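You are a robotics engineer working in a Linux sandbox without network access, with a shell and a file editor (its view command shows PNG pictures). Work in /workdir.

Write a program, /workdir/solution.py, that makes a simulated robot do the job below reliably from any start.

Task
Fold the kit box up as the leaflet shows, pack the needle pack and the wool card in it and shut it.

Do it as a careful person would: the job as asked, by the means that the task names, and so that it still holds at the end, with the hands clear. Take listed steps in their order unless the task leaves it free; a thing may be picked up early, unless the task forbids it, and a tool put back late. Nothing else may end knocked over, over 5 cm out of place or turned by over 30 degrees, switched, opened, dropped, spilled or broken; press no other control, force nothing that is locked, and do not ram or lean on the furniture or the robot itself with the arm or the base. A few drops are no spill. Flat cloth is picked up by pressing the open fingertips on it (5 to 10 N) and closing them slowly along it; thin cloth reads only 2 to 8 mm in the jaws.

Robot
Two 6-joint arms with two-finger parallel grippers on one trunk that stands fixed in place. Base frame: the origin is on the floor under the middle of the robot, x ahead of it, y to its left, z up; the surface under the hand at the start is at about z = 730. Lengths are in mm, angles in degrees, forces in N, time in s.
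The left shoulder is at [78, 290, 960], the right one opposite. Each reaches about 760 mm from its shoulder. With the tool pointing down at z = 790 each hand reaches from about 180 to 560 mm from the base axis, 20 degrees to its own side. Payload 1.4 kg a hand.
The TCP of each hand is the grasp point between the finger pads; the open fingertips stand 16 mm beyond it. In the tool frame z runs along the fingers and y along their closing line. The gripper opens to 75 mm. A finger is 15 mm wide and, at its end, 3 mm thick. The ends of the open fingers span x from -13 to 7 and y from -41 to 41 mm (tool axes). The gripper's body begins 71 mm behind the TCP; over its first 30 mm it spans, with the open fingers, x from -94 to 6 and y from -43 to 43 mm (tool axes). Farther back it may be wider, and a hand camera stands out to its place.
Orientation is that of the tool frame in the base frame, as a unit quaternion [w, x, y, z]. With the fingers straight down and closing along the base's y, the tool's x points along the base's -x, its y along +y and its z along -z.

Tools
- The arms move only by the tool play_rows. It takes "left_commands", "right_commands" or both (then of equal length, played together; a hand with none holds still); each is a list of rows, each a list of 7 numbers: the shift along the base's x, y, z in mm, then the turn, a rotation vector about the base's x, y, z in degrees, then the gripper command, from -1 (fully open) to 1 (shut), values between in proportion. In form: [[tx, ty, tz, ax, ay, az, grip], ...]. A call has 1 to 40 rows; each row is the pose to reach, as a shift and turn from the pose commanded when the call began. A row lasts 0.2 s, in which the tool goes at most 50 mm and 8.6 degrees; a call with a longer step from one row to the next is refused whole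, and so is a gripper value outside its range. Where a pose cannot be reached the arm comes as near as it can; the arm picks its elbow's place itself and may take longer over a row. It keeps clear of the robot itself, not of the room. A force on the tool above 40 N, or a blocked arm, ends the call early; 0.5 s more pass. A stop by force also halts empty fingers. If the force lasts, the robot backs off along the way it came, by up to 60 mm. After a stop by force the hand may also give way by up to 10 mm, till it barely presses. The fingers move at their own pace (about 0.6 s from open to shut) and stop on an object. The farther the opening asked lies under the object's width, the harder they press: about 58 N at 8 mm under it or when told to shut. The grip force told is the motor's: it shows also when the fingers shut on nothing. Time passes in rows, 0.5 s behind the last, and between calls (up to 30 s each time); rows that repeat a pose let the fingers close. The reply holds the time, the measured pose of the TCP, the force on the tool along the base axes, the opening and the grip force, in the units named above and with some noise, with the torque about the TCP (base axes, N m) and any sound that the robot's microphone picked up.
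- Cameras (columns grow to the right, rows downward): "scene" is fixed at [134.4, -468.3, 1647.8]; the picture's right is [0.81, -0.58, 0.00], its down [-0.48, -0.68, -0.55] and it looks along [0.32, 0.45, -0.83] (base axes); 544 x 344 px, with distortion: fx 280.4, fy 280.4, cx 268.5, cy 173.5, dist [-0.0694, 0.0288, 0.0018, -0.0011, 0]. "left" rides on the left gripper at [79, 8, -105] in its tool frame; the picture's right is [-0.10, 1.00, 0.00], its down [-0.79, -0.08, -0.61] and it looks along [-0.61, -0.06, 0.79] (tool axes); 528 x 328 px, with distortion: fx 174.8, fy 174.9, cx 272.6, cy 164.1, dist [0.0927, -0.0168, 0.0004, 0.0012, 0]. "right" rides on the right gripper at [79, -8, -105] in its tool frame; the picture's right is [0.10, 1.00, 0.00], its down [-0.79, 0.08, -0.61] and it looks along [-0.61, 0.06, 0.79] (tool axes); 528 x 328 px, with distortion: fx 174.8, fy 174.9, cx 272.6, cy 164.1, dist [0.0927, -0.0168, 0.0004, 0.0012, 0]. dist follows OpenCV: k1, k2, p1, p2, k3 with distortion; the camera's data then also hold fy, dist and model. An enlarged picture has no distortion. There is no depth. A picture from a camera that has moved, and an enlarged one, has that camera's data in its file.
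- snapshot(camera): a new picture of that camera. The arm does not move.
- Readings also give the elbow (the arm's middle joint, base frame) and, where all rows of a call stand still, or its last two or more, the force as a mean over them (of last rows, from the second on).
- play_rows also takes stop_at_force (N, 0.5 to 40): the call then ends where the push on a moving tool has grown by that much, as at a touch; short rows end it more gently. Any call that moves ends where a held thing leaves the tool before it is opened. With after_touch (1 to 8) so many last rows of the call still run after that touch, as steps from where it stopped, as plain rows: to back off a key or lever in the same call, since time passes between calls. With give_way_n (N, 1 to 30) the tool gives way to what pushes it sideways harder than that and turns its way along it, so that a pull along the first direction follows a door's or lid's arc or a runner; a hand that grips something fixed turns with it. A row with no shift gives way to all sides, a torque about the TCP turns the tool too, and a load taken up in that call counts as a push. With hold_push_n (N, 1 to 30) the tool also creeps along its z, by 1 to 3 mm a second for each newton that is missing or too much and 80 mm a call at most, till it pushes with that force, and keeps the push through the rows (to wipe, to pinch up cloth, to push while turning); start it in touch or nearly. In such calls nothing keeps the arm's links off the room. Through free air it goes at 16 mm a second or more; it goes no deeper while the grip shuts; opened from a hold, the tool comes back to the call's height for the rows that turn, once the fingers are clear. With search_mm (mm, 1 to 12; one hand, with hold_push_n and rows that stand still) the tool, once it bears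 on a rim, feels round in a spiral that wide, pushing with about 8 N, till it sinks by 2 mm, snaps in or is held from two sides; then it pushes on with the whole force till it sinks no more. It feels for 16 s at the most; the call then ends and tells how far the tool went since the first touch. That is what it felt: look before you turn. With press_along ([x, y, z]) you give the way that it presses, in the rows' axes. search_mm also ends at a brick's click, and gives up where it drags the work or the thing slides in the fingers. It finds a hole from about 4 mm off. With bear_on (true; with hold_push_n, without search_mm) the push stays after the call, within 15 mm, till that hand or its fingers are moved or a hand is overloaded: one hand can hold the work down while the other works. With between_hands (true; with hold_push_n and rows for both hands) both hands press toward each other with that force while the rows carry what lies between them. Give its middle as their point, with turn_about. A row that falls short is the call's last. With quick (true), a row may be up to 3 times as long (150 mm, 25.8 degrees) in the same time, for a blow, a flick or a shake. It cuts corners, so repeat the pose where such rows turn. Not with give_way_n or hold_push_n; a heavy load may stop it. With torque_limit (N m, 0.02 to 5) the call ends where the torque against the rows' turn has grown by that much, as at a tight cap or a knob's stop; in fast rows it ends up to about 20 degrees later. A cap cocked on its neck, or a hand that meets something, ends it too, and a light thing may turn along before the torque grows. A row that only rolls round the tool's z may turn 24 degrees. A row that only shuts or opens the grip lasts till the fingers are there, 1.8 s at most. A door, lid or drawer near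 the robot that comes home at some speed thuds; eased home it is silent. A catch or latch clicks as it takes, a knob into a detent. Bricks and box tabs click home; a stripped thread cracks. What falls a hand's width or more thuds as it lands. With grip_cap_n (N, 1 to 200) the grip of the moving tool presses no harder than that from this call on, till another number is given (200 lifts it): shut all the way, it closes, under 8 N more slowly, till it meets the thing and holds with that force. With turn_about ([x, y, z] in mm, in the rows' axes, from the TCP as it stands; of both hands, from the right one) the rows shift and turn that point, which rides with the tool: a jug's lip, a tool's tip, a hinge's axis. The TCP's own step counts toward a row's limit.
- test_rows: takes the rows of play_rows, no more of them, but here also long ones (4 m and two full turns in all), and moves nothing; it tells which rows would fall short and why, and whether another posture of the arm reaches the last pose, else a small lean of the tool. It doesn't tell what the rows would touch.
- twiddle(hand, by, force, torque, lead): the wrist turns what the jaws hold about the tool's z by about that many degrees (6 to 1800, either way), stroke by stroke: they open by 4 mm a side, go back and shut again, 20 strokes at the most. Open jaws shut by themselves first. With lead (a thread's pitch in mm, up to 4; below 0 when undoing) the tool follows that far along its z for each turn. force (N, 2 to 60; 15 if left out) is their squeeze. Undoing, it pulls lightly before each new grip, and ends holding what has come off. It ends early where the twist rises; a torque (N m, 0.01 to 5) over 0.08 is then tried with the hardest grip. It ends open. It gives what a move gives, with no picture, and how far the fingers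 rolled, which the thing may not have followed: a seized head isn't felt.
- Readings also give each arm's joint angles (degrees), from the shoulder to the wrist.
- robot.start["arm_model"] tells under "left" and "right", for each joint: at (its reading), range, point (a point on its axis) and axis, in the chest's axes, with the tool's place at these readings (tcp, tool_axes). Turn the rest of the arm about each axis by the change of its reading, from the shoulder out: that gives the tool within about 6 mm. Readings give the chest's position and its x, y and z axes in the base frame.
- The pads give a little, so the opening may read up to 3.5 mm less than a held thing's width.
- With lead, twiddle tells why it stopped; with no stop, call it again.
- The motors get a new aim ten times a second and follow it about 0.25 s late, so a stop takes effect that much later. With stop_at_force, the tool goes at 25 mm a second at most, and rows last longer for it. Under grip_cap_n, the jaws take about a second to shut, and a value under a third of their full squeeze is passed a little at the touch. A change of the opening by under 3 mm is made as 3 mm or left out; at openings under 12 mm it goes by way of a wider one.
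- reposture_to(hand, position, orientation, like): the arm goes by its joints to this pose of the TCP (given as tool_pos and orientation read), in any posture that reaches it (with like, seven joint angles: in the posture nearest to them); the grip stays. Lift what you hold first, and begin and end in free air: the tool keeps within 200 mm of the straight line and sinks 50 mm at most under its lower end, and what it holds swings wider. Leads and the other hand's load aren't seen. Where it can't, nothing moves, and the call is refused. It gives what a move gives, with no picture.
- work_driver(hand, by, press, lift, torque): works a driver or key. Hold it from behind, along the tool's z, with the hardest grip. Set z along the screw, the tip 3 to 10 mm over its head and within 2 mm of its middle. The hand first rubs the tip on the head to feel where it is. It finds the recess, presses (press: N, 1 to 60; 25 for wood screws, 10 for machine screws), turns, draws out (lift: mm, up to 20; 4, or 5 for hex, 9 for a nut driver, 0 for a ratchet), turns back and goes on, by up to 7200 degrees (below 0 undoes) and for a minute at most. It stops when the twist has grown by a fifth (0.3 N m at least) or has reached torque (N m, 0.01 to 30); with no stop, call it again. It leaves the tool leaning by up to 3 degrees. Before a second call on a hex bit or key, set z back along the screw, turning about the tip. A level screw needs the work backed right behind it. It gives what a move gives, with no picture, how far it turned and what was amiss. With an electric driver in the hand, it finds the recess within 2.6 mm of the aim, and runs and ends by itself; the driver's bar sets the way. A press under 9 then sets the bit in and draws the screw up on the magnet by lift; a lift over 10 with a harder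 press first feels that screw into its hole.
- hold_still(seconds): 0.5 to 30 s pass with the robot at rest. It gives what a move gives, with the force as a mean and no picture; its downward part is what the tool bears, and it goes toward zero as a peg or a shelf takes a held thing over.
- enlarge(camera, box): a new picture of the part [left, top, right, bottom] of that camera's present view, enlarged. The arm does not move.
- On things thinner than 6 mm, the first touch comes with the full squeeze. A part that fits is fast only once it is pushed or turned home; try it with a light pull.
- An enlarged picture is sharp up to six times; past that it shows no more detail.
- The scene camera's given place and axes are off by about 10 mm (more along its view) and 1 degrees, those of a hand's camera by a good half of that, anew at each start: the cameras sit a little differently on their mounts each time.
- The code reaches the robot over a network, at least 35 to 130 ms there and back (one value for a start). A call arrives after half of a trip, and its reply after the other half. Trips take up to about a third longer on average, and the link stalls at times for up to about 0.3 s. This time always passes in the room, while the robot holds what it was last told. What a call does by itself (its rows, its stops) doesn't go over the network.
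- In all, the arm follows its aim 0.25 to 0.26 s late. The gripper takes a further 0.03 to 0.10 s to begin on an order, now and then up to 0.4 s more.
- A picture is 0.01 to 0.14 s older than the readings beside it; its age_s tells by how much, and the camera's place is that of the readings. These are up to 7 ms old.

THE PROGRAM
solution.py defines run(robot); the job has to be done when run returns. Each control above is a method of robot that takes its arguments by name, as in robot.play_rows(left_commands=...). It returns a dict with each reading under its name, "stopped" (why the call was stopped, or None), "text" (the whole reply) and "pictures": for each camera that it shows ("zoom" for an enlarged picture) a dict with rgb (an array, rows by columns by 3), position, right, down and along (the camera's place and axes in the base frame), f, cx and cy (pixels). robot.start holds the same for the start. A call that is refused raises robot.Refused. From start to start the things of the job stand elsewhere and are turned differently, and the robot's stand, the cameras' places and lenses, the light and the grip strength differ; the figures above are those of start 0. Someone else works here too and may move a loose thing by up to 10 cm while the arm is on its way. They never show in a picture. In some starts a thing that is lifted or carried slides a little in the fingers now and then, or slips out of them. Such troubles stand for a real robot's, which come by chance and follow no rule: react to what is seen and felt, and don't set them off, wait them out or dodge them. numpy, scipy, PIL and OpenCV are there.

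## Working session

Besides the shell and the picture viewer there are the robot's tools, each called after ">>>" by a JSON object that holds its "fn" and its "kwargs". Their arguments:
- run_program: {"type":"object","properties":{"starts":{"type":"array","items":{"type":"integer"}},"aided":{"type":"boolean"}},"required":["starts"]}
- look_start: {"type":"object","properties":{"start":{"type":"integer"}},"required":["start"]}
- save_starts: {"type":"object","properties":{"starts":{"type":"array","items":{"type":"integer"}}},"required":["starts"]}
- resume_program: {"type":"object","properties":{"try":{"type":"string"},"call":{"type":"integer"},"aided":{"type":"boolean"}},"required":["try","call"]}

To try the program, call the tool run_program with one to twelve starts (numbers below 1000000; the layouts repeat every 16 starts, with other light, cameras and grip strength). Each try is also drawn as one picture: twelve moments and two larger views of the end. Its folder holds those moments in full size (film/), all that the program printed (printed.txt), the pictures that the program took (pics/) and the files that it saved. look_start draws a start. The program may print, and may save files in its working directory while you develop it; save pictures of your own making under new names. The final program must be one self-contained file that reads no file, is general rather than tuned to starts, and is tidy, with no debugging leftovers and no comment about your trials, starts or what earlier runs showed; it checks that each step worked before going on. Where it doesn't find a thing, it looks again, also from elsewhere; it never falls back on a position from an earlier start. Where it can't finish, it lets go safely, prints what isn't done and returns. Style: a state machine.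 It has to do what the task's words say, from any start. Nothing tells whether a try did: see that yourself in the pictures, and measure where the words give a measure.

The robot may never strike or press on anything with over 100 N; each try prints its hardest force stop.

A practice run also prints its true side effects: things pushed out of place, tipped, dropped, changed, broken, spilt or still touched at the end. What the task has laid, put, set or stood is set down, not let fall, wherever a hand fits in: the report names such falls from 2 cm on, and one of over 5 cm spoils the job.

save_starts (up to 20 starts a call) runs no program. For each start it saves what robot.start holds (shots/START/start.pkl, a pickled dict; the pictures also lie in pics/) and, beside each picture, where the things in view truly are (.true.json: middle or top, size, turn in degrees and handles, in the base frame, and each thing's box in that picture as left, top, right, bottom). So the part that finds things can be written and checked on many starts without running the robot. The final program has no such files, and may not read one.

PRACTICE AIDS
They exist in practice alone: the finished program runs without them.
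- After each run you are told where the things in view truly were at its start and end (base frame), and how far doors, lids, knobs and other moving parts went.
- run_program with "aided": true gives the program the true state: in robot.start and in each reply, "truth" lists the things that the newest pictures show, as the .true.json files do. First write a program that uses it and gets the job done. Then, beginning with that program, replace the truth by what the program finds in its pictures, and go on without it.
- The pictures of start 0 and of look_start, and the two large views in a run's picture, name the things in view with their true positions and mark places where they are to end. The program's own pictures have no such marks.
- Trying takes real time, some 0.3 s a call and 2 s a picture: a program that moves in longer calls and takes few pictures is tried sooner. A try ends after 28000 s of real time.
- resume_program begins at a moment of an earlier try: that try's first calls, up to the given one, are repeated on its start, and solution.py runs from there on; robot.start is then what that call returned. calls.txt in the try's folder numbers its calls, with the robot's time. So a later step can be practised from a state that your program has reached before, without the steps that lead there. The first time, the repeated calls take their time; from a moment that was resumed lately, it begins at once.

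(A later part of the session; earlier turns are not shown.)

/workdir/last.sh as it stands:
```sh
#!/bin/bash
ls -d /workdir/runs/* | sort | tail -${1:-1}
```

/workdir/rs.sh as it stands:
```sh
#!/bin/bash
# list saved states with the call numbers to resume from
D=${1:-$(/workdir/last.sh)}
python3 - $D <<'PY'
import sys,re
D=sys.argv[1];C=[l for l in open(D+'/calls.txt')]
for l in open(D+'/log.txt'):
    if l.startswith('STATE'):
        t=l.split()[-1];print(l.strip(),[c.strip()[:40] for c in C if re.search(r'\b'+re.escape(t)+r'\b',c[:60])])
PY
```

```bash
cd /workdir && cat dev/common.py src/dev.py go.sh lg.sh
```

```text
def up(b,box,h,name,sh,side,tilt,rolls,slope):
    for r in rolls:
        for k in range(3):
            box=true_box(b,box);ok=b.prise(h,box.crease(name,sh),side,tilt,max(0,box.angles[name]),r);log(ok,tstr(b.reply))
            if ok or MOCK: break
        box.angles[name]=(box.angles[name]+r)*.4
    box=true_box(b,box);cr=box.crease(name,sh)
    return box,cr,b.seize(h,cr,side,tilt,box.angles[name],slope)

def shift(b,box,h,name,goal,sh=30):
    box=true_box(b,box);a=box.angles[name];d=b.seize(h,box.crease(name,sh*box.back),box.back*(1 if h=='left' else -1),0,a,90)
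    box=Box(*goal,box.angles)
    b.move(h,b.along_flap(box.crease(name,sh*box.back),box.back*(1 if h=='left' else -1),0,88,d),stride=15,swing=4);b.settle(h,within=2);b.let_go(h);return true_box(b,box)
def again(b,path):
    resume(b,path);return true_box(b)
def ratchet(b,hand,crease,side,tilt,start,d,rolls,caps,N=24):
    arm=b.arms[hand];inward=-crease.out;corner=vec(6*np.sign(tilt),0,0)
    span=crease.length*cosd(start)+d;wide=min(span+11,OPEN);R=astride(crease,3,tilt,side)
    def stand(w,roll,force,middle=False):
        Rr=astride(crease,-roll,tilt,side);a=Aim(crease.point+d*inward+CARD/2*Z,Rr,w,fingertip(Rr,inward,w)+corner,-force*Z)
        return a.about(TIP+corner) if middle else a
    first=stand(wide,-3,0,True).but(2*inward)
    b.travel(hand,first.but(6*Z),TABLE+25+crease.length*sind(start));b.settle(hand,within=1.2)
    b.move(hand,first.but(-3*Z),first.but(force=-2*Z),stride=6)
    b.move(hand,stand(wide-4,-3,2,True),grip_cap_n=caps[0])
    for i,(roll,cap) in enumerate(zip(rolls,caps)):
        b.move(hand,stand(min(span+3,wide),-3 if i==0 else 0,N,i==0))
        b.move(hand,arm.aim.but(width=0),grip_cap_n=cap);before=arm.width
        b.move(hand,*[bearable(arm,stand(before-4,r,N)).but(width=0) for r in np.linspace(0,roll,6)[1:]],swing=8);b.wait(1);log('  N',arm.aim.force)
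        rep(b,hand,f'rolled from {before}')
        b.move(hand,stand(min(span+3,wide),roll,8))
    b.move(hand,arm.aim.but(force=-3*Z),arm.aim.but(6*Z,force=(0,0,0),width=OPEN));b.move(hand,arm.aim.but(50*Z));log(' free',tstr(b.reply))
def bearable(arm,aim,limit=82):
    q=arm.joints(aim)[0];d=np.degrees(torques(arm.hand,q,aim.point,aim.force)/STIFFNESS)
    return aim.but(force=aim.force*min(1,limit/np.linalg.norm(forward(arm.hand,q+d)[0]-forward(arm.hand,q)[0])))
def pad_way(flap,side,tilt,end,w=55):
    R=astride(flap,0,tilt,side);way=[];L=flap.length;depth=min(11,L*sind(flap.angle)-4);tip=fingertip(R,flap.out,w)+vec(6*np.sign(tilt),0,0)
    for a in np.linspace(flap.angle,end,int((end-flap.angle)/8)+2):
        point,r=(tip-depth*Z,L) if a<90 else (tip,L-depth)
        M=min(6*(a-flap.angle),35+1.65*a)
        way.append(Aim(flap.at(a,r)-CARD/2*flap.normal(a),R,w,point,M/r*flap.normal(a)-np.clip((70-a)/10,0,3)*flap.radial(a)))
    return way
def stroke_way(flap,side,tilt,top,end,N):
    L,start=flap.length,max(flap.angle,0);inward=-flap.out;corner=vec(6*np.sign(tilt),0,0)
    low=start<18
    d=min(L,(64 if low else 67)-L*cosd(max(0,start-8)),10+start)
    def stand(roll,w,squeeze=0):
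        R=astride(flap,-roll,tilt,side)
        return Aim(flap.point+d*inward+(1.5+3*sind(max(roll,0)))*Z,R,w-squeeze,fingertip(R,inward,w)+corner,-N*Z)
    top=min(top,np.degrees(np.arcsin(min(1,(L-9)/d))))
    h=min(L*sind(start),20);rolls=np.linspace(-3 if low else 0,top,60)
    first=next(r for r in rolls if low or L*sind(start-r)-d*sind(r)<=h+.1)
    way=[]
    for r in np.linspace(first,top,int((top-first)/7)+2):
        rise=min(L,h+d*sind(r));way.append(stand(r,np.sqrt(L*L-rise*rise)+d*cosd(r)+1.5,14 if low else 9))
    wide=min(OPEN,way[0].width+(14 if low else 9)+12);opened=stand(first,wide)
    if rise>L*sind(55):
        end=min(end,top+np.degrees(np.arccos(np.clip((2.4-d*cosd(top))/L,-1,1)))+4)
        last=(d*sind(end)+1.5-3*sind(top)*-cosd(end))/sind(end-top)
        way+=[stand(top,w) for w in np.linspace(way[-1].width,last,4)[1:]]
    return opened,way,stand(top,OPEN)
def stroke(b,hand,flap,side,tilt,top,end,N,cap):
    arm=b.arms[hand];opened,way,after=stroke_way(flap,side,tilt,top,end,N)
    if len(way)<9 and flap.angle<27: way=[bearable(arm,a,85) for a in way];after=bearable(arm,after,85);N=-opened.force[2];opened=bearable(arm,opened,80)
    first=opened.but(force=(0,0,0))
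    if flap.angle<18: first=first.about(vec(first.point[0],0,16));way[0]=way[0].about(first.point)
    b.travel(hand,first.but(6*Z),TABLE+25+flap.length*sind(max(flap.angle,0)));b.settle(hand,within=1.2)
    b.move(hand,first.but(-3*Z),first.but(force=-N/3*Z),stride=9);b.move(hand,first.but(force=opened.force))
    b.move(hand,way[0],grip_cap_n=cap)
    for i in range(1,len(way),2): b.move(hand,*way[i:i+2],swing=8)
    b.wait(3 if len(way)>8 else .5)
    rep(b,hand,'held')
    b.move(hand,after.but(force=after.force*.55));b.move(hand,after.but(force=-2*Z));b.move(hand,after.but(8*Z,force=(0,0,0)),after.but(55*Z,force=(0,0,0)));log(' free',tstr(b.reply))
def park(b,h): b.travel(h,Aim(vec(300,300 if h=='left' else -300,900),leaning(-X,0),40))
def commanded(arm,aim):
    q=arm.joints(aim)[0];return q+np.degrees(torques(arm.hand,q,aim.point,aim.force)/STIFFNESS)
def spare(arm,aims):
    out=[]
    for a in aims:
        q=commanded(arm,a);c=vec(*forward(arm.hand,q)[2][2:])
        out+=[arm.joints(a)[1],np.min(q-JOINT_RANGE[:,0]),np.min(JOINT_RANGE[:,1]-q),np.hypot(c[:,0]-140,np.maximum(abs(c[:,2]-910)-20,0)).min()-85]
    return min(out)
def best_stroke(b,h,flap,end,N,sides=(1,-1)):
    along=np.cross(Z,flap.out);best=[]
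    for side in[along*k for k in sides]:
        for tilt in(0,15):
            for top in(45,39,33,28) if flap.angle>=27 else(33,28):
                o,way,after=stroke_way(flap,side,tilt,top,end,N);r=spare(b.arms[h],[o,o.but(60*Z,force=(0,0,0)),way[len(way)//2],way[-1],after.but(55*Z,force=(0,0,0))])
                best.append((min(r,8)*5+top-.2*tilt+.05*min(r,40),side,tilt,top))
    s=max(best,key=lambda x:x[0]);log('stroke',*s);return s[1:]
def lid_way(box,states,r,side):
    way=[]
    for bw,lid,T,pull in states:
        f=box.but({'back wall':bw,'lid':lid}).flap('lid');R=astride(f,max(114-f.angle,15),0,side)
        way.append(Aim(f.at(f.angle,r)-1.5*f.normal(f.angle),R,0,fingertip(R,-f.out,5),T*f.normal(f.angle)+pull*f.radial(f.angle)))
    return way
def wing_way(box,name,bw,lid,lead):
    B=box.but({'back wall':bw,'lid':lid,name:90});c=B.crease(name);f=B.flap('lid');along=f.radial(f.angle);n=f.normal(f.angle)
    return Aim(c.point+10*along+22*n,tool_axes(-n*cosd(lead)-along*sind(lead),along),0)
def fold(b,box,h,name,sh,end,goal,sides=(1,-1),mock=(0,15,38,100)):
    for k in range(7):
        box=true_box(b,box)
        if MOCK: box.angles[name]=mock[k]
        a=box.angles[name];N=22 if a<27 else 25
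        if a>goal: break
        f=box.flap(name,sh);side,tilt,top=best_stroke(b,h,f,end,N,sides);stroke(b,h,f,side,tilt,min(top,end-95),end,N,12 if a<27 else 20)
    return box
def raise_back(b,box,h,o):
    side=-box.away;box=true_box(b,box);sh=-15*box.away
    b.press(o,Aim(box.place(0,-10,3),leaning(side,20,-box.back),0),12)
    name='left lid wing';way=[wing_way(box,name,a,min(a/2,8),22) for a in np.linspace(0,44,8)]
    b.travel(h,way[0].but(-32*way[0].R[:,2],width=26),TABLE+70);b.settle(h,within=2);b.move(h,way[0].but(width=26));b.grip(h,0,cap=30)
    b.move(h,*way);b.wait(2);rep(b,h,'lift')
    b.move(h,*way[6:2:-1]);b.let_go(h,22,45)
    box=true_box(b,box)
    if MOCK: box.angles['back wall']=22
    bw,lid=box.angles['back wall'],box.angles['lid'];R=astride(box.flap('lid'),48,0,side);way=[]
    for a in np.linspace(bw,91,8):
        f=box.but({'back wall':a,'lid':lid+min(9,(a-bw)/3)}).flap('lid',sh);n=f.normal(f.angle);slope=max(62,f.angle)
        way.append(Aim(f.at(f.angle,143)-1.5*n-20*f.radial(slope),R,0,fingertip(R,-box.back,6),min((a-bw)/20,1.3)*n-np.clip((55-f.angle)/10,0,2)*f.radial(f.angle)))
    b.travel(h,way[0].but(25*box.back,force=(0,0,0)),TABLE+150);b.settle(h,within=2);b.work(h,*way,stride=25);b.wait(4);rep(b,h,'upright')
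    b.work(h,*[w.but(force=w.force*.3) for w in way[:1:-1]],stride=25);b.move(h,b.arms[h].aim.but(40*box.back,force=(0,0,0)));b.lift(o,90);log(tstr(b.reply))
    return true_box(b,box)
def cup(box,lean,w,depth,force=(0,0,0),out=0):
    R=leaning(-box.away,lean,-box.back);return Aim(box.place(0,-78-out,54-depth),R,w,fingertip(R,-box.back,w),force)
def close(b,box,h,o,r=65,w=13):
    side=-box.away;back=box.back
    def lid(*st): return lid_way(box,st,r,side)
    def both(a,lean,V,**k):
        b.move_both({h:[a],o:[cup(box,lean,w,w*sind(lean),(1.2*back-V*Z)-vec(*a.force[:2],0)*.8)]},stride=12,**k);rep(b,h,str(lean));log('      r',b.arms[o].miss()[0]@b.B,b.arms[o].width)
    first=lid((46,0,0,0))[0]
    b.travel(h,first.but(30*back),TABLE+90)
    b.travel(o,cup(box,42,w,5.7,out=12),TABLE+90);b.settle(o,h,within=1.2);b.move(o,cup(box,42,w,5.7,out=-2.5),stride=8)
    b.move(o,cup(box,42,w,10,out=-2));b.move(o,cup(box,42,w,8.7,1.2*back-10*Z));rep(b,o,'cup');snap(b,o,'r0')
    b.move(h,first)
    for st in((62,3,.7,0),(88,12,1.9,0),(90,25,2,.6),(90,38,2,1.1),(90,50,2.2,1.2),(90,62,2.6,1.2)): both(lid(st)[0],42,10 if st[1]<45 else 7)
    snap(b,o,'r1');save_state(b,'half')
    both(lid((90,63,3.5,1))[0],32,5);both(lid((90,66,7,1))[0],20,4);snap(b,o,'r2')
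    both(lid((90,72,13,0))[0],20,3);both(lid((90,77,18,-1))[0],23,2);both(lid((90,80,18,-1))[0],28,2);snap(b,o,'r3')
    both(lid((90,81,9,-1))[0],47,0);c=b.arms[o].aim
    b.move(o,c.but(-35*c.R[:,2],force=(0,0,0)));rep(b,h,'out');snap(b,o,'r4');save_state(b,'in')
    b.move(h,lid((90,89,6,0))[0]);b.wait(2);rep(b,h,'shut');save_state(b,'pressed')
    b.lift(h,50);log(tstr(b.reply));b.wait(30);log(tstr(b.reply));snap(b,o,'r5')


import pickle,os
from PIL import Image
np.set_printoptions(precision=1,suppress=True,linewidth=220)
_LOG=open('log.txt','w')
def log(*a): print(*a,file=_LOG,flush=True)
def things(r):
    t=r.get('truth',[]);t=t['things'] if isinstance(t,dict) else t
    return {x['name']:x for x in t}
def tstr(r):
    T=things(r);k=T.get('kit box',{})
    return f"{[int(x) for x in k.get('centre',[])]} {k.get('yaw')} t{k.get('tilt')} "+' '.join(''.join(w[0] for w in n.split()[2:])+'='+str(x['now']) for n,x in sorted(T.items()) if 'now' in x and abs(x['now'])>2.5)
_take=Body.take
def take(s,r):
    odd=[l for l in r['text'].split('\n') if l and not l.startswith(('time_s','left_','right_','chest ','left joints allow','right joints allow','taken','stops so far'))]
    if odd or r.get('stopped'): log('NOTE',r.get('stopped'),[o[:150] for o in odd if not o.startswith('stopped')])
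    if getattr(s,'strict',True) and 'approached as far' in r['text']: raise Trouble('short')
    return _take(s,r)
Body.take=take
def keep(b,name,r,key):
    p=r['pictures'][key];Image.fromarray(p['rgb']).save(name+'.png')
    pickle.dump({'pic':p,'truth':r.get('truth'),'arms':{h:dict(vars(a),aim=None) for h,a in b.arms.items()}},open(name+'.pkl','wb'));b.seen=r;return r
def snap(b,cam,name): return keep(b,name,b.robot.snapshot(camera=cam),cam)
def proj(c,P):
    Q=(np.asarray(P,float)-c['position'])@np.array([c['right'],c['down'],c['along']]).T
    return Q[:2]/Q[2]*c['f']+[c['cx'],c['cy']],Q[2]
def zoomat(b,P,half,name):
    if not hasattr(b,'scene'): b.scene=b.robot.snapshot(camera='scene')['pictures']['scene']
    c=b.scene;(u,v),d=proj(c,P);h=half*c['f']/d;H,W=c['rgb'].shape[:2]
    return keep(b,name,b.robot.enlarge(camera='scene',box=[int(x) for x in(max(0,u-h*1.58),max(0,v-h),min(W,u+h*1.58),min(H,v+h))]),'zoom')
def tbox(b,r=None):
    k=things(r or b.reply).get('kit box')
    if k: b.c0=vec(*k['centre'][:2],TABLE);b.B=turn(Z*k['yaw'])
def rep(b,h,tag=''):
    a=b.arms[h];m=a.miss()
    log(tag,h[0],'at',(a.place(a.aim.point)-b.c0)@b.B,'miss',m[0]@b.B,m[1]@b.B,'F',a.force@b.B,'w',a.width,'|',tstr(b.reply))
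def save_state(b,name,extra=None):
    pickle.dump(dict(b.reply),open(name+'.reply','wb'))
    pickle.dump(({h:dict(vars(a),aim=vars(a.aim)) for h,a in b.arms.items()},extra),open(name+'.state','wb'));log('STATE',name,'t',b.reply['time_s'])
def load_state(b,path):
    d,extra=pickle.load(open(path,'rb'))
    for h,v in d.items(): vars(b.arms[h]).update(v);b.arms[h].aim=Aim(**v['aim'])
    return extra
def resume(b,path):
    extra=load_state(b,'/workdir/runs/'+path+'.state');tbox(b,b.robot.start);return extra
MOCK=os.getcwd()=='/tmp/mk'
def true_box(b,old=None):
    if MOCK and old: return old
    T=things(b.reply);k=T['kit box'];box=Box(k['centre'][0],k['centre'][1],k['yaw'],old.angles if old else None)
    for n in CREASES:
        if 'kit box '+n in T: box.angles[n]=T['kit box '+n]['now']
    tbox(b);return box
def start15(robot):
    b=Hands(robot);tbox(b,robot.start)
    C=pickle.load(open('/workdir/cal2.pkl','rb'))
    for h in HANDS: b.arms[h].errors=C['runs/009_start15/',h];b.arms[h].aim=Aim(*b.arms[h].pose(),75,np.zeros(3))
    return b
def exerted(arm):
    """force from joint deflection"""
    qc=inverse(arm.hand,*arm.command)[0];t=np.radians(qc-arm.q-FRICTION_LAG*arm.drift)*STIFFNESS
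    J=np.array([torques(arm.hand,arm.q,arm.aim.point,e) for e in np.eye(3)]).T
    w=np.array([1,.4,.4,2,2,2.])
    return np.linalg.lstsq(J*w[:,None],t*w,rcond=None)[0]
#!/bin/bash
cd /workdir; ./mk.sh src/a_geom.py src/b_arm.py src/c_box.py src/e_ops.py src/dev.py dev/common.py $1 && python3 mock.py ${2:-15} 2>&1 | tail -${3:-12}
#!/bin/bash
# log of last run, optionally without some angle names: lg.sh 'lbe|rbe'
cd /workdir; sed -E "s/ (${1:-xxx})=[-0-9.]+//g; s/\[ +/[/g; s/ +/ /g" $(./last.sh)/log.txt; ./rs.sh | sed 's/ s play_rows//'
```

```bash
cd /workdir && cat src/d_see.py; cat mock.py mk.sh last.sh rs.sh
```

```text
# ---------------------------------------------------------------- seeing

def _rim():
    """Points round every panel: panel number, place, and the outward normal, on the flat blank."""
    rows = []
    for index, (_, _, _, outline) in enumerate(PANELS.values()):
        corners = vec(*outline)
        sense = np.sign(cv2.contourArea(corners.astype("f4"), True))
        for a, b in zip(corners, np.roll(corners, -1, 0)):
            count, (du, dv) = int(np.linalg.norm(b - a) / 5) + 1, unit(b - a) * sense
            rows += [(index, *(a + (b - a) * i / count), 0, dv * (i > 0), -du * (i > 0), 0) for i in range(count)]
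    rows = vec(*rows)
    return rows[:, 0].astype(int), rows[:, 1:4], rows[:, 4:]


RIM_PANEL, RIM, RIM_NORMAL = _rim()
FINGER = vec((7, 0, 17), (-7, 0, 17), (7, 4, 17), (-7, 4, 17), (-58, 0, -28), (-58, 14, -28), (7, 28, -48),
             (-62, 28, -48), (7, 0, -72), (-95, 0, -72), (-95, 30, -72), (7, 30, -72))


def rim_of(box):
    """The rim points in space, their outward normals and the normals of their panels."""
    R, t = (np.array(part)[RIM_PANEL] for part in zip(*box.frames().values()))
    return np.einsum("nij,nj->ni", R, RIM) + t, np.einsum("nij,nj->ni", R, RIM_NORMAL), R[:, :, 2]


class View:
    """A picture of a hand camera, freed of distortion, with the arm's reading at that moment."""

    def __init__(self, arm, picture):
        self.arm, self.q, self.play = arm, arm.q, arm.play
        p, R = arm.reading
        self.mount = (R.T @ (picture["position"] - p),
                      R.T @ np.column_stack([picture[axis] for axis in ("right", "down", "along")]))
        self.f, self.centre = picture["f"], vec(picture["cx"], picture["cy"])
        given, plain = (vec((self.f, 0, self.centre[0]), (0, fy, self.centre[1]), (0, 0, 1))
                        for fy in (picture.get("fy", self.f), self.f))
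        source = cv2.GaussianBlur(picture["rgb"].astype("f4"), (0, 0), 0.6)
        maps = cv2.initUndistortRectifyMap(given, vec(*picture.get("dist", np.zeros(5))), None, plain,
                                           source.shape[1::-1], cv2.CV_32FC1)
        rgb = cv2.remap(source, *maps, cv2.INTER_LINEAR, borderValue=(np.nan,) * 3)
        hidden = np.isnan(rgb[..., 0]).astype("u1")
        for side in (1, -1):
            finger = self.pixels((FINGER + (0, arm.width / 2, 0)) * (1, side, 1), self.mounted(arm.errors))
            cv2.fillConvexPoly(hidden, cv2.convexHull(finger.astype("i4")), 1)
        body = self.pixels(vec(*[(x, y, -66) for x in (7, -95) for y in (60, -60)]), self.mounted(arm.errors))
        cv2.fillConvexPoly(hidden, cv2.convexHull(body.astype("i4")), 1)
        self.open = cv2.dilate(hidden, np.ones((7, 7))) == 0
        self.rgb = np.nan_to_num(rgb) + 3
        self.sort_colours()

    def sort_colours(self):
        """Balance the colours on the white table, and mark what is table, card, wool and needle pack."""
        light = self.rgb.mean(2)
        grey = self.open & (np.ptp(self.rgb, axis=2) < 0.3 * light) & (light > 0.5 * np.percentile(light, 95))
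        white = np.median(self.rgb[grey], axis=0) if grey.sum() > 500 else np.full(3, 200.0)
        red, green, blue = np.moveaxis(self.rgb / white, 2, 0)
        self.light = (red + green + blue) / 3
        self.tint = (red - blue) / (3 * self.light)
        self.table = self.open & (self.light > 0.45) & (abs(self.tint) < 0.055)
        self.card = self.open & (self.light > 0.2) & (self.tint > 0.08) & (1 - blue / green > 0.8 * (1 - green / red))
        self.things = {"wool card": self.open & (red > 0.2) & (green < 0.42 * red) & (blue > green),
                       "needle pack": self.open & (green > 0.2) & (self.tint < -0.06) & (green > 1.14 * red)}

    def mounted(self, errors):
        return self.mount[0] + errors[12:15], turn(errors[15:]) @ self.mount[1]

    def camera(self, errors=None):
        """The camera's place and axes in the base frame."""
        errors = self.arm.errors if errors is None else errors
        (p, R), (place, axes) = self.arm.true_pose(self.q, self.play, errors), self.mounted(errors)
        return p + R @ place, R @ axes

    def pixels(self, points, camera):
        local = (points - camera[0]) @ camera[1]
        return local[..., :2] / np.maximum(local[..., 2:], 3) * self.f + self.centre

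    def on_plane(self, pixels, height, camera):
        rays = np.column_stack([(pixels - self.centre) / self.f, np.ones(len(pixels))]) @ camera[1].T
        return camera[0] + rays * (height - camera[0][2]) / np.minimum(rays[:, 2:], -0.05)

    @staticmethod
    def sample(image, pixels, order=0):
        return map_coordinates(image, [pixels[..., 1], pixels[..., 0]], order=order)

    def drawn(self, box, camera, scale=1):
        """Where the box would show in this picture."""
        points, _, normals = rim_of(box)
        image = np.zeros([scale * n for n in self.open.shape], "u1")
        for face in (-CARD / 2, CARD / 2):
            corners = (((self.pixels(points + face * normals, camera) + 0.5) * scale - 0.5) * 8).astype("i4")
            for outline in np.split(corners, np.flatnonzero(np.diff(RIM_PANEL)) + 1):
                cv2.fillPoly(image, [outline], 1, shift=3)
        return image.view(bool)

    def mismatch(self, box, camera):
        drawn = self.drawn(box, camera)
        return np.count_nonzero(drawn & self.table) - np.count_nonzero(drawn & self.card)

    def edges(self, box, camera, reach):
        """Seek the box's outline near where it should be: rim points in view, their faces, finds and normals."""
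        points, outward, normals = rim_of(box)
        along = np.cross(normals, outward)
        across = np.cross(along, points - camera[0])
        across *= np.sign((across * outward).sum(1))[:, None]
        faces = CARD / 2 * np.sign((across * normals).sum(1))
        points = points + faces[:, None] * normals
        at = self.pixels(points, camera)
        normal = (self.pixels(points + along, camera) - at)[:, ::-1] * (1, -1)
        normal *= np.sign((normal * (self.pixels(points + 1e-2 * across, camera) - at)).sum(1))[:, None]
        normal /= np.linalg.norm(normal, axis=1)[:, None] + 1e-9
        drawn, seen = self.drawn(box, camera, 3), outward.any(1) & ((points - camera[0]) @ camera[1][:, 2] > 20)
        for step in (1, 2.5, 4):
            seen &= ~self.sample(drawn, (at + step * normal + 0.5) * 3 - 0.5)
        for step in (-3, 3):
            seen &= self.sample(self.open, at + step * normal)
        seen &= self.sample(self.table | self.card, at + 3.5 * normal)
        at, normal, steps = at[seen], normal[seen], np.arange(-reach - 1.5, reach + 1.6, 0.5)
        line = at[:, None] + steps[:, None] * normal[:, None]
        tint, light = self.sample(self.tint, line, 1), self.sample(self.light * self.open, line, 1)
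        drop = (tint[:, :-4] - tint[:, 4:]) * (light[:, 4:] > 0.33) * (light[:, :-4] > 0.12)
        best = drop[:, 1:-1].argmax(1) + 1
        before, peak, after = (drop[np.arange(len(best)), best + i] for i in (-1, 0, 1))
        offset = steps[best + 2] + 0.25 * (before - after) / np.minimum(before - 2 * peak + after, -1e-6)
        offset[(peak < 0.025) | (abs(offset) > reach + 0.5)] = np.nan
        return np.flatnonzero(seen), faces[seen], at + offset[:, None] * normal, normal


class Fit:
    """The box laid into views. Unknowns: a shift and turn of the cameras, the box's place, and crease angles."""

    def __init__(self, views, box, creases=(), place=(10, 10, 4), camera=(0, 0)):
        self.views, self.prior, self.names = views, box, list(creases)
        self.cameras = [view.camera() for view in views]
        self.spread = vec(*np.repeat(camera, 3), *place, *[creases[name] for name in self.names])
        self.free = np.flatnonzero(self.spread)
        self.values = np.zeros(len(self.spread))
        self.doubt, self.share, self.count = {}, 0.0, 0

    def model(self, values):
        old = self.prior
        box = Box(*(vec(old.x, old.y, old.yaw) + values[6:9]), old.angles)
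        return (box.but({name: old.angles[name] + value for name, value in zip(self.names, values[9:])}),
                [(place + values[:3], turn(values[3:6]) @ axes) for place, axes in self.cameras])

    @property
    def box(self):
        return self.model(self.values)[0]

    def cost(self, values):
        box, cameras = self.model(values)
        return (sum(view.mismatch(box, camera) for view, camera in zip(self.views, cameras))
                + 8 * np.sum((values[self.free] / self.spread[self.free]) ** 2))

    def search(self, steps=(1, 0.5, 0.25)):
        """Match areas: scan each crease, then creep downhill in steps that are shares of each spread."""
        axes = np.diag(self.spread)
        for share in steps:
            best = self.cost(self.values)
            for _ in range(12):
                start = best
                for i in self.free:
                    moves = np.linspace(-2.5, 2.5, 21) if i > 8 and share == 1 else (-share, share)
                    trials = [self.values + move * axes[i] for move in moves]
                    costs = [self.cost(trial) for trial in trials]
                    if min(costs) < best:
                        best, self.values = min(costs), trials[np.argmin(costs)]
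                if best > start - 3:
                    break
        return self

    def misses(self, values, finds):
        box, cameras = self.model(values)
        points, _, normals = rim_of(box)
        return np.concatenate([((view.pixels(points[i] + faces[:, None] * normals[i], camera) - found) * normal).sum(1)
                               for view, camera, (i, faces, found, normal) in zip(self.views, cameras, finds)])

    def refine(self, reaches=(8, 5, 3, 2, 2)):
        """Match edges. Notes the share of the outline that was found, and the doubt left in each angle."""
        free, axes = self.free, np.eye(len(self.spread))
        stiffness = np.diag(3 / self.spread[free] ** 2)
        for reach in reaches:
            box, cameras = self.model(self.values)
            finds = [view.edges(box, camera, reach) for view, camera in zip(self.views, cameras)]
            miss = self.misses(self.values, finds)
            slopes = np.nan_to_num([self.misses(self.values + 0.01 * axes[i], finds) - miss for i in free]).T / 0.01
            for _ in range(4):
                weight = np.nan_to_num(1 / (1 + (miss / max(0.6, reach / 4)) ** 2))
                normal = slopes.T @ (slopes * weight[:, None]) + stiffness
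                step = -np.linalg.solve(normal, slopes.T @ np.nan_to_num(weight * miss) + stiffness @ self.values[free])
                self.values[free] += step
                miss = miss + slopes @ step
        self.count = np.count_nonzero(abs(miss) < 1.2)
        self.share = self.count / max(len(miss), 1)
        self.doubt = dict(zip(np.array(["camera"] * 6 + ["x", "y", "yaw"] + self.names)[free],
                              np.sqrt(3 * np.diag(np.linalg.inv(normal)))))
        return self
"""dry run of solution.py on an ideal arm: catches typos, reach and arm-arm problems. usage: mock.py start | mock.py run/state"""
import sys,pickle,json,glob,os,copy,runpy,numpy as np
from scipy.spatial.transform import Rotation as Ro
os.makedirs('/tmp/mk',exist_ok=True);os.chdir('/tmp/mk')
G=runpy.run_path('/workdir/solution.py')
class Robot:
    class Refused(Exception): pass
    def __init__(s,a):
        if a.isdigit():
            s.start=pickle.load(open(f'/workdir/shots/{a}/start.pkl','rb'))
            T={}
            for f in glob.glob(f'/workdir/shots/{a}/pics/*.true.json'):
                t=json.load(open(f));T.update({x['name']:x for x in(t['things'] if isinstance(t,dict) else t)})
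            s.start['truth']=list(T.values())
        else: s.start=pickle.load(open(f'/workdir/runs/{a}.reply','rb'))
        s.r=dict(s.start);s.r['text']='';s.r['stopped']=None;s.n=0;s.seen=set()
        s.pics=s.start.get('pictures') or pickle.load(open('/workdir/shots/15/start.pkl','rb'))['pictures']
    def play_rows(s,left_commands=None,right_commands=None,**k):
        s.n+=1;P={h:G['read_pose'](s.r,h) for h in G['HANDS']};C={'left':left_commands,'right':right_commands};Q=dict(P)
        for i in range(len(left_commands or right_commands)):
            for h,c in C.items():
                if c: Q[h]=(P[h][0]+c[i][:3],G['turn'](c[i][3:6])@P[h][1]);s.r[h+'_width']=(1-c[i][6])*37.5
            B={h:G['bulk'](h,G['Aim'](*Q[h],s.r[h+'_width'],np.zeros(3))) for h in Q}
            g=G['gap'](B['left'],B['right']);line=[f.lineno for f in __import__('traceback').extract_stack() if f.name=='run'][-1]
            if g<0 and (line,'g') not in s.seen: print('call',s.n,'line',line,'arms gap',round(g));s.seen.add((line,'g'))
            for h in Q:
                c=B[h][15:17];d=np.hypot(np.maximum(c[:,0]-140,0),np.maximum(np.maximum(890-c[:,2],c[:,2]-930),0)).min()
                if d<85 and (line,h) not in s.seen: print('call',s.n,'line',line,h,'near body',round(d));s.seen.add((line,h))
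                if (B[h][2:6,2]-B[h][2:6,3]*.6).min()<725 and (line,h,'t') not in s.seen: print('call',s.n,'line',line,h,'low');s.seen.add((line,h,'t'))
        for h in Q:
            x,y,z,w=Ro.from_matrix(Q[h][1]).as_quat();s.r[h+'_tool_pos']=list(Q[h][0]);s.r[h+'_orientation']=[w,x,y,z]
        return dict(s.r)
    def hold_still(s,**k): return dict(s.r)
    def snapshot(s,camera): return dict(s.r,pictures=s.pics)
    def enlarge(s,camera,box): return dict(s.r,pictures={'zoom':s.pics[camera]})
r=Robot(sys.argv[1]);G['run'](r);print('mock ok',r.n,'calls')
#!/bin/bash
cd /workdir; cat "$@" > solution.py; python3 -m py_compile solution.py
#!/bin/bash
ls -d /workdir/runs/* | sort | tail -${1:-1}
#!/bin/bash
# list saved states with the call numbers to resume from
D=${1:-$(/workdir/last.sh)}
python3 - $D <<'PY'
import sys,re
D=sys.argv[1];C=[l for l in open(D+'/calls.txt')]
for l in open(D+'/log.txt'):
    if l.startswith('STATE'):
        t=l.split()[-1];print(l.strip(),[c.strip()[:40] for c in C if re.search(r'\b'+re.escape(t)+r'\b',c[:60])])
PY
```

```bash
cd /workdir && for f in dev/e20.py dev/e21.py dev/e33.py dev/e34.py; do echo "## $f"; cat $f; done; ls dev; cat t4.py; cat dev/vt.py
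```

```text
## dev/e20.py
def run(robot):
    b=Hands(robot);box=again(b,'030_start15/s0');h='left';o='right'
    names=('right side','left side');sh=25*box.back
    ways=[b.sweep_way(box.flap(n,sh),box.back,140) for n in names];log([b.arms[h].room(w) for w in ways])
    b.travel(h,ways[0][0].but(40*Z),TABLE+80)
    b.press(o,b.best_hold(o,[box.place(0,-150,3)],ways[0]+ways[1]),12)
    for n in names:
        box=true_box(b,box);f=box.flap(n,sh);way=b.sweep_way(f,box.back,140)
        b.travel(h,way[0].but(10*f.out),TABLE+70);b.settle(h,within=2)
        for i in(0,5,10): b.move(h,*way[i:i+5],stride=10);rep(b,h,'sweep')
        last=b.sweep_way(f,box.back,148)[-1]
        for F in(12,18,24):
            b.move(h,last.but(force=-F*(Z+.22*f.out)));b.wait(3);rep(b,h,f'press {F}')
        b.move(h,*[w.but(force=w.force*.6) for w in way[:4:-1]],way[4].but(12*f.out,force=(0,0,0)),stride=15);b.lift(h,40);log('free',tstr(b.reply))
    b.lift(o,60);save_state(b,'sides')
    zoomat(b,box.place(0,0,30),150,'z0')
## dev/e21.py
def run(robot):
    b=Hands(robot);box=again(b,'037_start15/sides')
    for h,end,v in(('left','back',-140),('right','front',190)):
        box=true_box(b,box);names=[f'{s} {end} ear' for s in('left','right')]
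        ways=[b.ear_way(h,box,n) for n in names];log([(b.arms[h].room(w),w[0].width) for w in ways])
        b.travel(h,ways[0][0].but(50*Z),TABLE+80)
        b.press(other(h),b.best_hold(other(h),[box.place(0,v,3)],ways[0]+ways[1]),10)
        for n in names:
            box=true_box(b,box);b.fold_ear(h,b.ear_way(h,box,n),5)
        b.lift(other(h),80)
    save_state(b,'ears')
    h='right';o='left';sh=-20*box.away;side=-box.away
    for r in(33,36):
        box=true_box(b,box);f=box.flap('inner wall',sh);ok=b.prise(h,f,side,0,max(f.angle,0),r);log(ok,tstr(b.reply))
        if MOCK: box.angles['inner wall']=20
    box=true_box(b,box);f=box.flap('inner wall',sh);s=f.angle+30;way=b.pull_way(box,sh,20,s)
    b.press(o,b.best_hold(o,[box.place(x,45,3) for x in(-15,0,15)],way),15)
    d=b.seize(h,f,side,0,f.angle,s,20);way=b.pull_way(box,sh,d,s)
    for i in(0,4,8): b.move(h,*way[i:i+4],stride=12);rep(b,h,'pull')
    b.wait(4);b.move(h,*[w.but(force=w.force*k) for w,k in zip(way[10:5:-1],(.7,.5,.3,.1,0))]);rep(b,h,'eased')
    b.let_go(h,36);b.press(o,b.best_hold(o,[box.place(0,170,3)],way),15);save_state(b,'pulled')
    if MOCK: box=box.but({'front wall':50,'inner wall':20})
    box=true_box(b,box);carry,squeeze=b.roll_over(box,sh)
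    b.travel(h,carry[0].but(-15*box.back));b.settle(h,within=2)
    b.move(h,*carry,stride=10);rep(b,h,'carry')
    for i in range(5):
        b.move(h,squeeze[i],stride=5,swing=4,grip_cap_n=20);rep(b,h,f'squeeze{i}')
    b.grip(h,0);rep(b,h,'shut');b.grip(h,0,cap=200);rep(b,h,'hard');save_state(b,'squeezed')
    zoomat(b,box.place(0,-60,30),100,'z0')
## dev/e33.py
def run(robot):
    b=Hands(robot);box=again(b,'038_start15/pulled')
    h='right';o='left';sh=-5*box.away;side=-box.away
    if MOCK: box=box.but({'front wall':50,'inner wall':20})
    fw,iw=box.angles['front wall'],box.angles['inner wall'];f=box.flap('front wall',sh);s=fw+.87*iw
    def deep(slope,w=0,d=1,F=0): return Aim(f.at(fw,51),astride(f,90-slope,15,side),w,TIP-d*Z,F*-Z)
    b.travel(h,deep(s,28).but(66*f.radial(s)));b.settle(h,within=2)
    b.move(h,deep(s,28),stride=15);b.settle(h,within=1.2);b.grip(h,0,cap=40);rep(b,h,'deep')
    for a in(90,110,130):
        b.move(h,deep(a,F=4));rep(b,h,f'twist{a}')
    b.wait(2);snap(b,'right','c0');b.move(h,deep(100,F=1));b.let_go(h,26,65);save_state(b,'topped')
    sh=-20*box.away;box=true_box(b,box)
    if MOCK: box=box.but({'wall top':40,'inner wall':10})
    rest,wt,iw=[box.angles[n] for n in('front wall','wall top','inner wall')];way=[]
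    for front,t,i,push in((rest,wt,iw,0),(65,wt+3,iw+2,1),(78,wt+8,iw+4,2),(88,wt+15,iw+8,2.5),(88,wt+25,iw+15,3),(88,82,iw+25,3.5),(88,92,50,4)):
        f=box.but({'front wall':front,'wall top':t,'inner wall':i}).flap('inner wall',sh)
        R=astride(f,40,0,side);way.append(Aim(f.at(f.angle,28)-1.5*f.normal(f.angle),R,46,fingertip(R,box.back,48),push*f.normal(f.angle)))
    f=box.flap('front wall',sh)
    def cup(z,w,lean,push,down):
        R=astride(f,lean,0,side);return Aim(f.at(90,z-1.5)-1.5*box.back,R,w,fingertip(R,-box.back,w),force=push*box.back-down*Z)
    b.lift(o,80);b.press(o,b.best_hold(o,[box.place(x,50,3) for x in(-15,0,15)],way+[cup(12,20,0,0,0)]),16)
    b.travel(h,way[0].but(-15*box.back));b.settle(h,within=2)
    for i,w in enumerate(way):
        b.work(h,w)
        if i>2: rep(b,h,'carry')
    save_state(b,'carried');snap(b,'right','c1')
    for z,w,lean,H in((32,50,28,4.5),(30,47,15,4.5),(24,43,4,4),(17,37,0,3),(12,29,0,2)): b.work(h,cup(z,w,lean,H,1.5),grip_cap_n=25);rep(b,h,'squeeze')
    b.work(h,cup(11,20,0,2,0));b.work(h,cup(11,10,0,1,0).but(width=0),grip_cap_n=200);rep(b,h,'58N')
    b.work(h,cup(9,10,0,1,3).but(width=0),grip_cap_n=5);b.wait(1);rep(b,h,'5N')
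    b.work(h,cup(11,10,0,0,0).but(width=30),grip_cap_n=200);b.let_go(h,30,65);b.lift(o,80);save_state(b,'locked');log(tstr(b.reply))
## dev/e34.py
def run(robot):
    b=Hands(robot);box=again(b,'052_start15/locked')
    b.press('right',Aim(box.place(0,-73,55),leaning(-box.away,0),0),12);b.wait(1);rep(b,'right','top');b.lift('right',60);b.travel('right',Aim(vec(300,-250,880),leaning(-X,0),40))
    h='left'
    for name,side,sh,end in(('right lid wing',box.back,0*X,160),('left lid wing',box.back,0*X,160),('lid flap',-box.away,0*X,115)):
        box=true_box(b,box);f=box.flap(name,sh)
        ratchet(b,h,f,side,0,0,18,(33,33),(16,12))
        box=true_box(b,box)
        if MOCK: box.angles[name]=35
        if box.angles[name]<20: continue
        close_fold(b,h,box.flap(name,sh),side,0,box.angles[name],end,33)
    save_state(b,'winged')
common.py
e1.py
e10.py
e11.py
e12.py
e13.py
e14.py
e15.py
e16.py
e17.py
e18.py
e19.py
e2.py
e20.py
e21.py
e22.py
e23.py
e24.py
e25.py
e26.py
e27.py
e28.py
e29.py
e3.py
e30.py
e31.py
e32.py
e33.py
e34.py
e35.py
e36.py
e37.py
e38.py
e39.py
e4.py
e40.py
e41.py
e42.py
e5.py
e6.py
e7.py
e8.py
e9.py
kin.py
lib0.py
model0.py
plan.py
vt.py
for f in['lib0','kin','model0']: exec(open(f'dev/{f}.py').read())
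print=_print
exec(open('src/a_geom.py').read());exec(open('src/b_arm.py').read())
np.set_printoptions(precision=2)
out=pickle.load(open('cal.pkl','rb'))
def tips(c,pred):
    g=c['rgb'].astype('f4').max(2);res=[]
    for u,v in pred:
        u0,v0=int(u)-22,int(v)-22;w=g[v0:v0+50,u0:u0+45];lo=np.percentile(w,5);hi=np.median(w[:12]);k=8
        W=cv2.resize(w,None,fx=k,fy=k,interpolation=cv2.INTER_CUBIC)<lo+.55*(hi-lo)
        n,lab,st,_=cv2.connectedComponentsWithStats(W.astype('u1'));i=1+np.argmax(st[1:,4]);yy,xx=np.nonzero(lab==i);t=yy.min()
        res.append([u0+(xx[yy<t+k*1.5].mean()+.5)/k-.5,v0+t/k-.5])
    return np.array(res)
CAL={}
for (D,h),L in out.items():
    a=Arm.__new__(Arm);a.hand=h;obs=[];tp=[]
    for i,l in enumerate(L):
        c=l['c'];q=inverse(h,l['p'],l['R'])[0];A=np.array([c['right'],c['down'],c['along']]).T
        mt=l['R'].T@(c['position']-l['p']);mR=l['R'].T@A
        if i and l['e']<.4 and l['n']>150: obs.append((q,np.sign(l['q'][0]-L[i-1]['q'][0]),mt,mR,c['position']+l['x'][:3],vecR(l['x'][3:])@A))
        if i%4!=3:
            c=pickle.load(open(f'{D}{h}{i:02d}.pkl','rb'))['pic'];P=np.array([[6,-38.5,16],[6,38.5,16]]);tp.append(tips(c,project(c,l['p']+P@l['R'].T)))
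    tp=np.median(tp,0);mt=np.mean([o[2] for o in obs],0);mR=Ro.from_matrix([o[3] for o in obs]).mean().as_matrix()
    def res(z,wt):
        o=[];t=mt+z[12:15];M=turn(z[15:])@mR
        for q,pl,_,_,P,A in obs:
            p,R=a.true_pose(q,pl,z);v=vec(0,0,250);o.append(np.r_[p+R@t+R@M@v-P-A@v,rotvec(R@M@A.T)*4])
        cc=dict(c,position=t,right=M[:,0],down=M[:,1],along=M[:,2])
        e=(project(cc,np.array([[5.5,-39.6,15.5],[5.5,39.6,15.5]]))-tp).ravel()
        return np.r_[np.ravel(o),e*wt,z/np.array([2]*6+[8]*3+[1]*3+[6]*3+[.7]*3)]
    for wt in(0,5):
        r=least_squares(res,np.zeros(18),args=(wt,));e=r.fun[:-22].reshape(-1,6)
        print(D,h,mt,np.sqrt((e**2).mean(0)),r.x,res(r.x,1)[-22:-18])
    CAL[D,h]=r.x
pickle.dump(CAL,open('cal2.pkl','wb'))
import pickle,json,glob,time,sys
from PIL import Image
for f in('a_geom','b_arm','c_box','d_see'): exec(open(f'/workdir/src/{f}.py').read())
np.set_printoptions(precision=1,suppress=True,linewidth=200)
def load(i):
    s=pickle.load(open(f'/workdir/shots/{i}/start.pkl','rb'));T={}
    for f in glob.glob(f'/workdir/shots/{i}/pics/*.true.json'):
        t=json.load(open(f));T.update({x['name']:x for x in(t['things'] if isinstance(t,dict) else t)})
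    return s,T
def paint(v,box=None,cam=None,classes=True,k=1):
    im=np.clip(v.rgb,0,255).astype('u1')
    if classes:
        im=im//2
        for m,c in((v.table,(60,60,127)),(v.card,(0,127,0)),(v.things['wool card'],(127,0,127)),(v.things['needle pack'],(0,127,127)),(~v.open,(60,0,0))): im[m]+=np.array(c,'u1')
    im=cv2.resize(im,None,fx=k,fy=k,interpolation=cv2.INTER_CUBIC)
    if box:
        d=v.drawn(box,cam or v.camera(),k).astype('u1');im[(cv2.dilate(d,np.ones((3,3)))-d)>0]=(255,255,0) if classes else (0,0,255)
    return im
def sheet(ims,cols,name='a',scale=1):
    ims=ims+[0*ims[0]]*(-len(ims)%cols);a=np.vstack([np.hstack(ims[i:i+cols]) for i in range(0,len(ims),cols)])
    Image.fromarray(cv2.resize(a,None,fx=scale,fy=scale,interpolation=cv2.INTER_AREA)).save(f'/workdir/v/{name}.png')
def tbox(truth,old=None):
    t=truth['things'] if isinstance(truth,dict) else truth;T={x['name']:x for x in t};k=T['kit box']
    box=Box(k['centre'][0],k['centre'][1],k['yaw'],old)
    for n in CREASES:
        if 'kit box '+n in T: box.angles[n]=T['kit box '+n]['now']
    return box,T
def kept(path,h):
    d=pickle.load(open(path,'rb'));a=Arm.__new__(Arm);vars(a).update(d['arms'][h]);return View(a,d['pic']),d
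```

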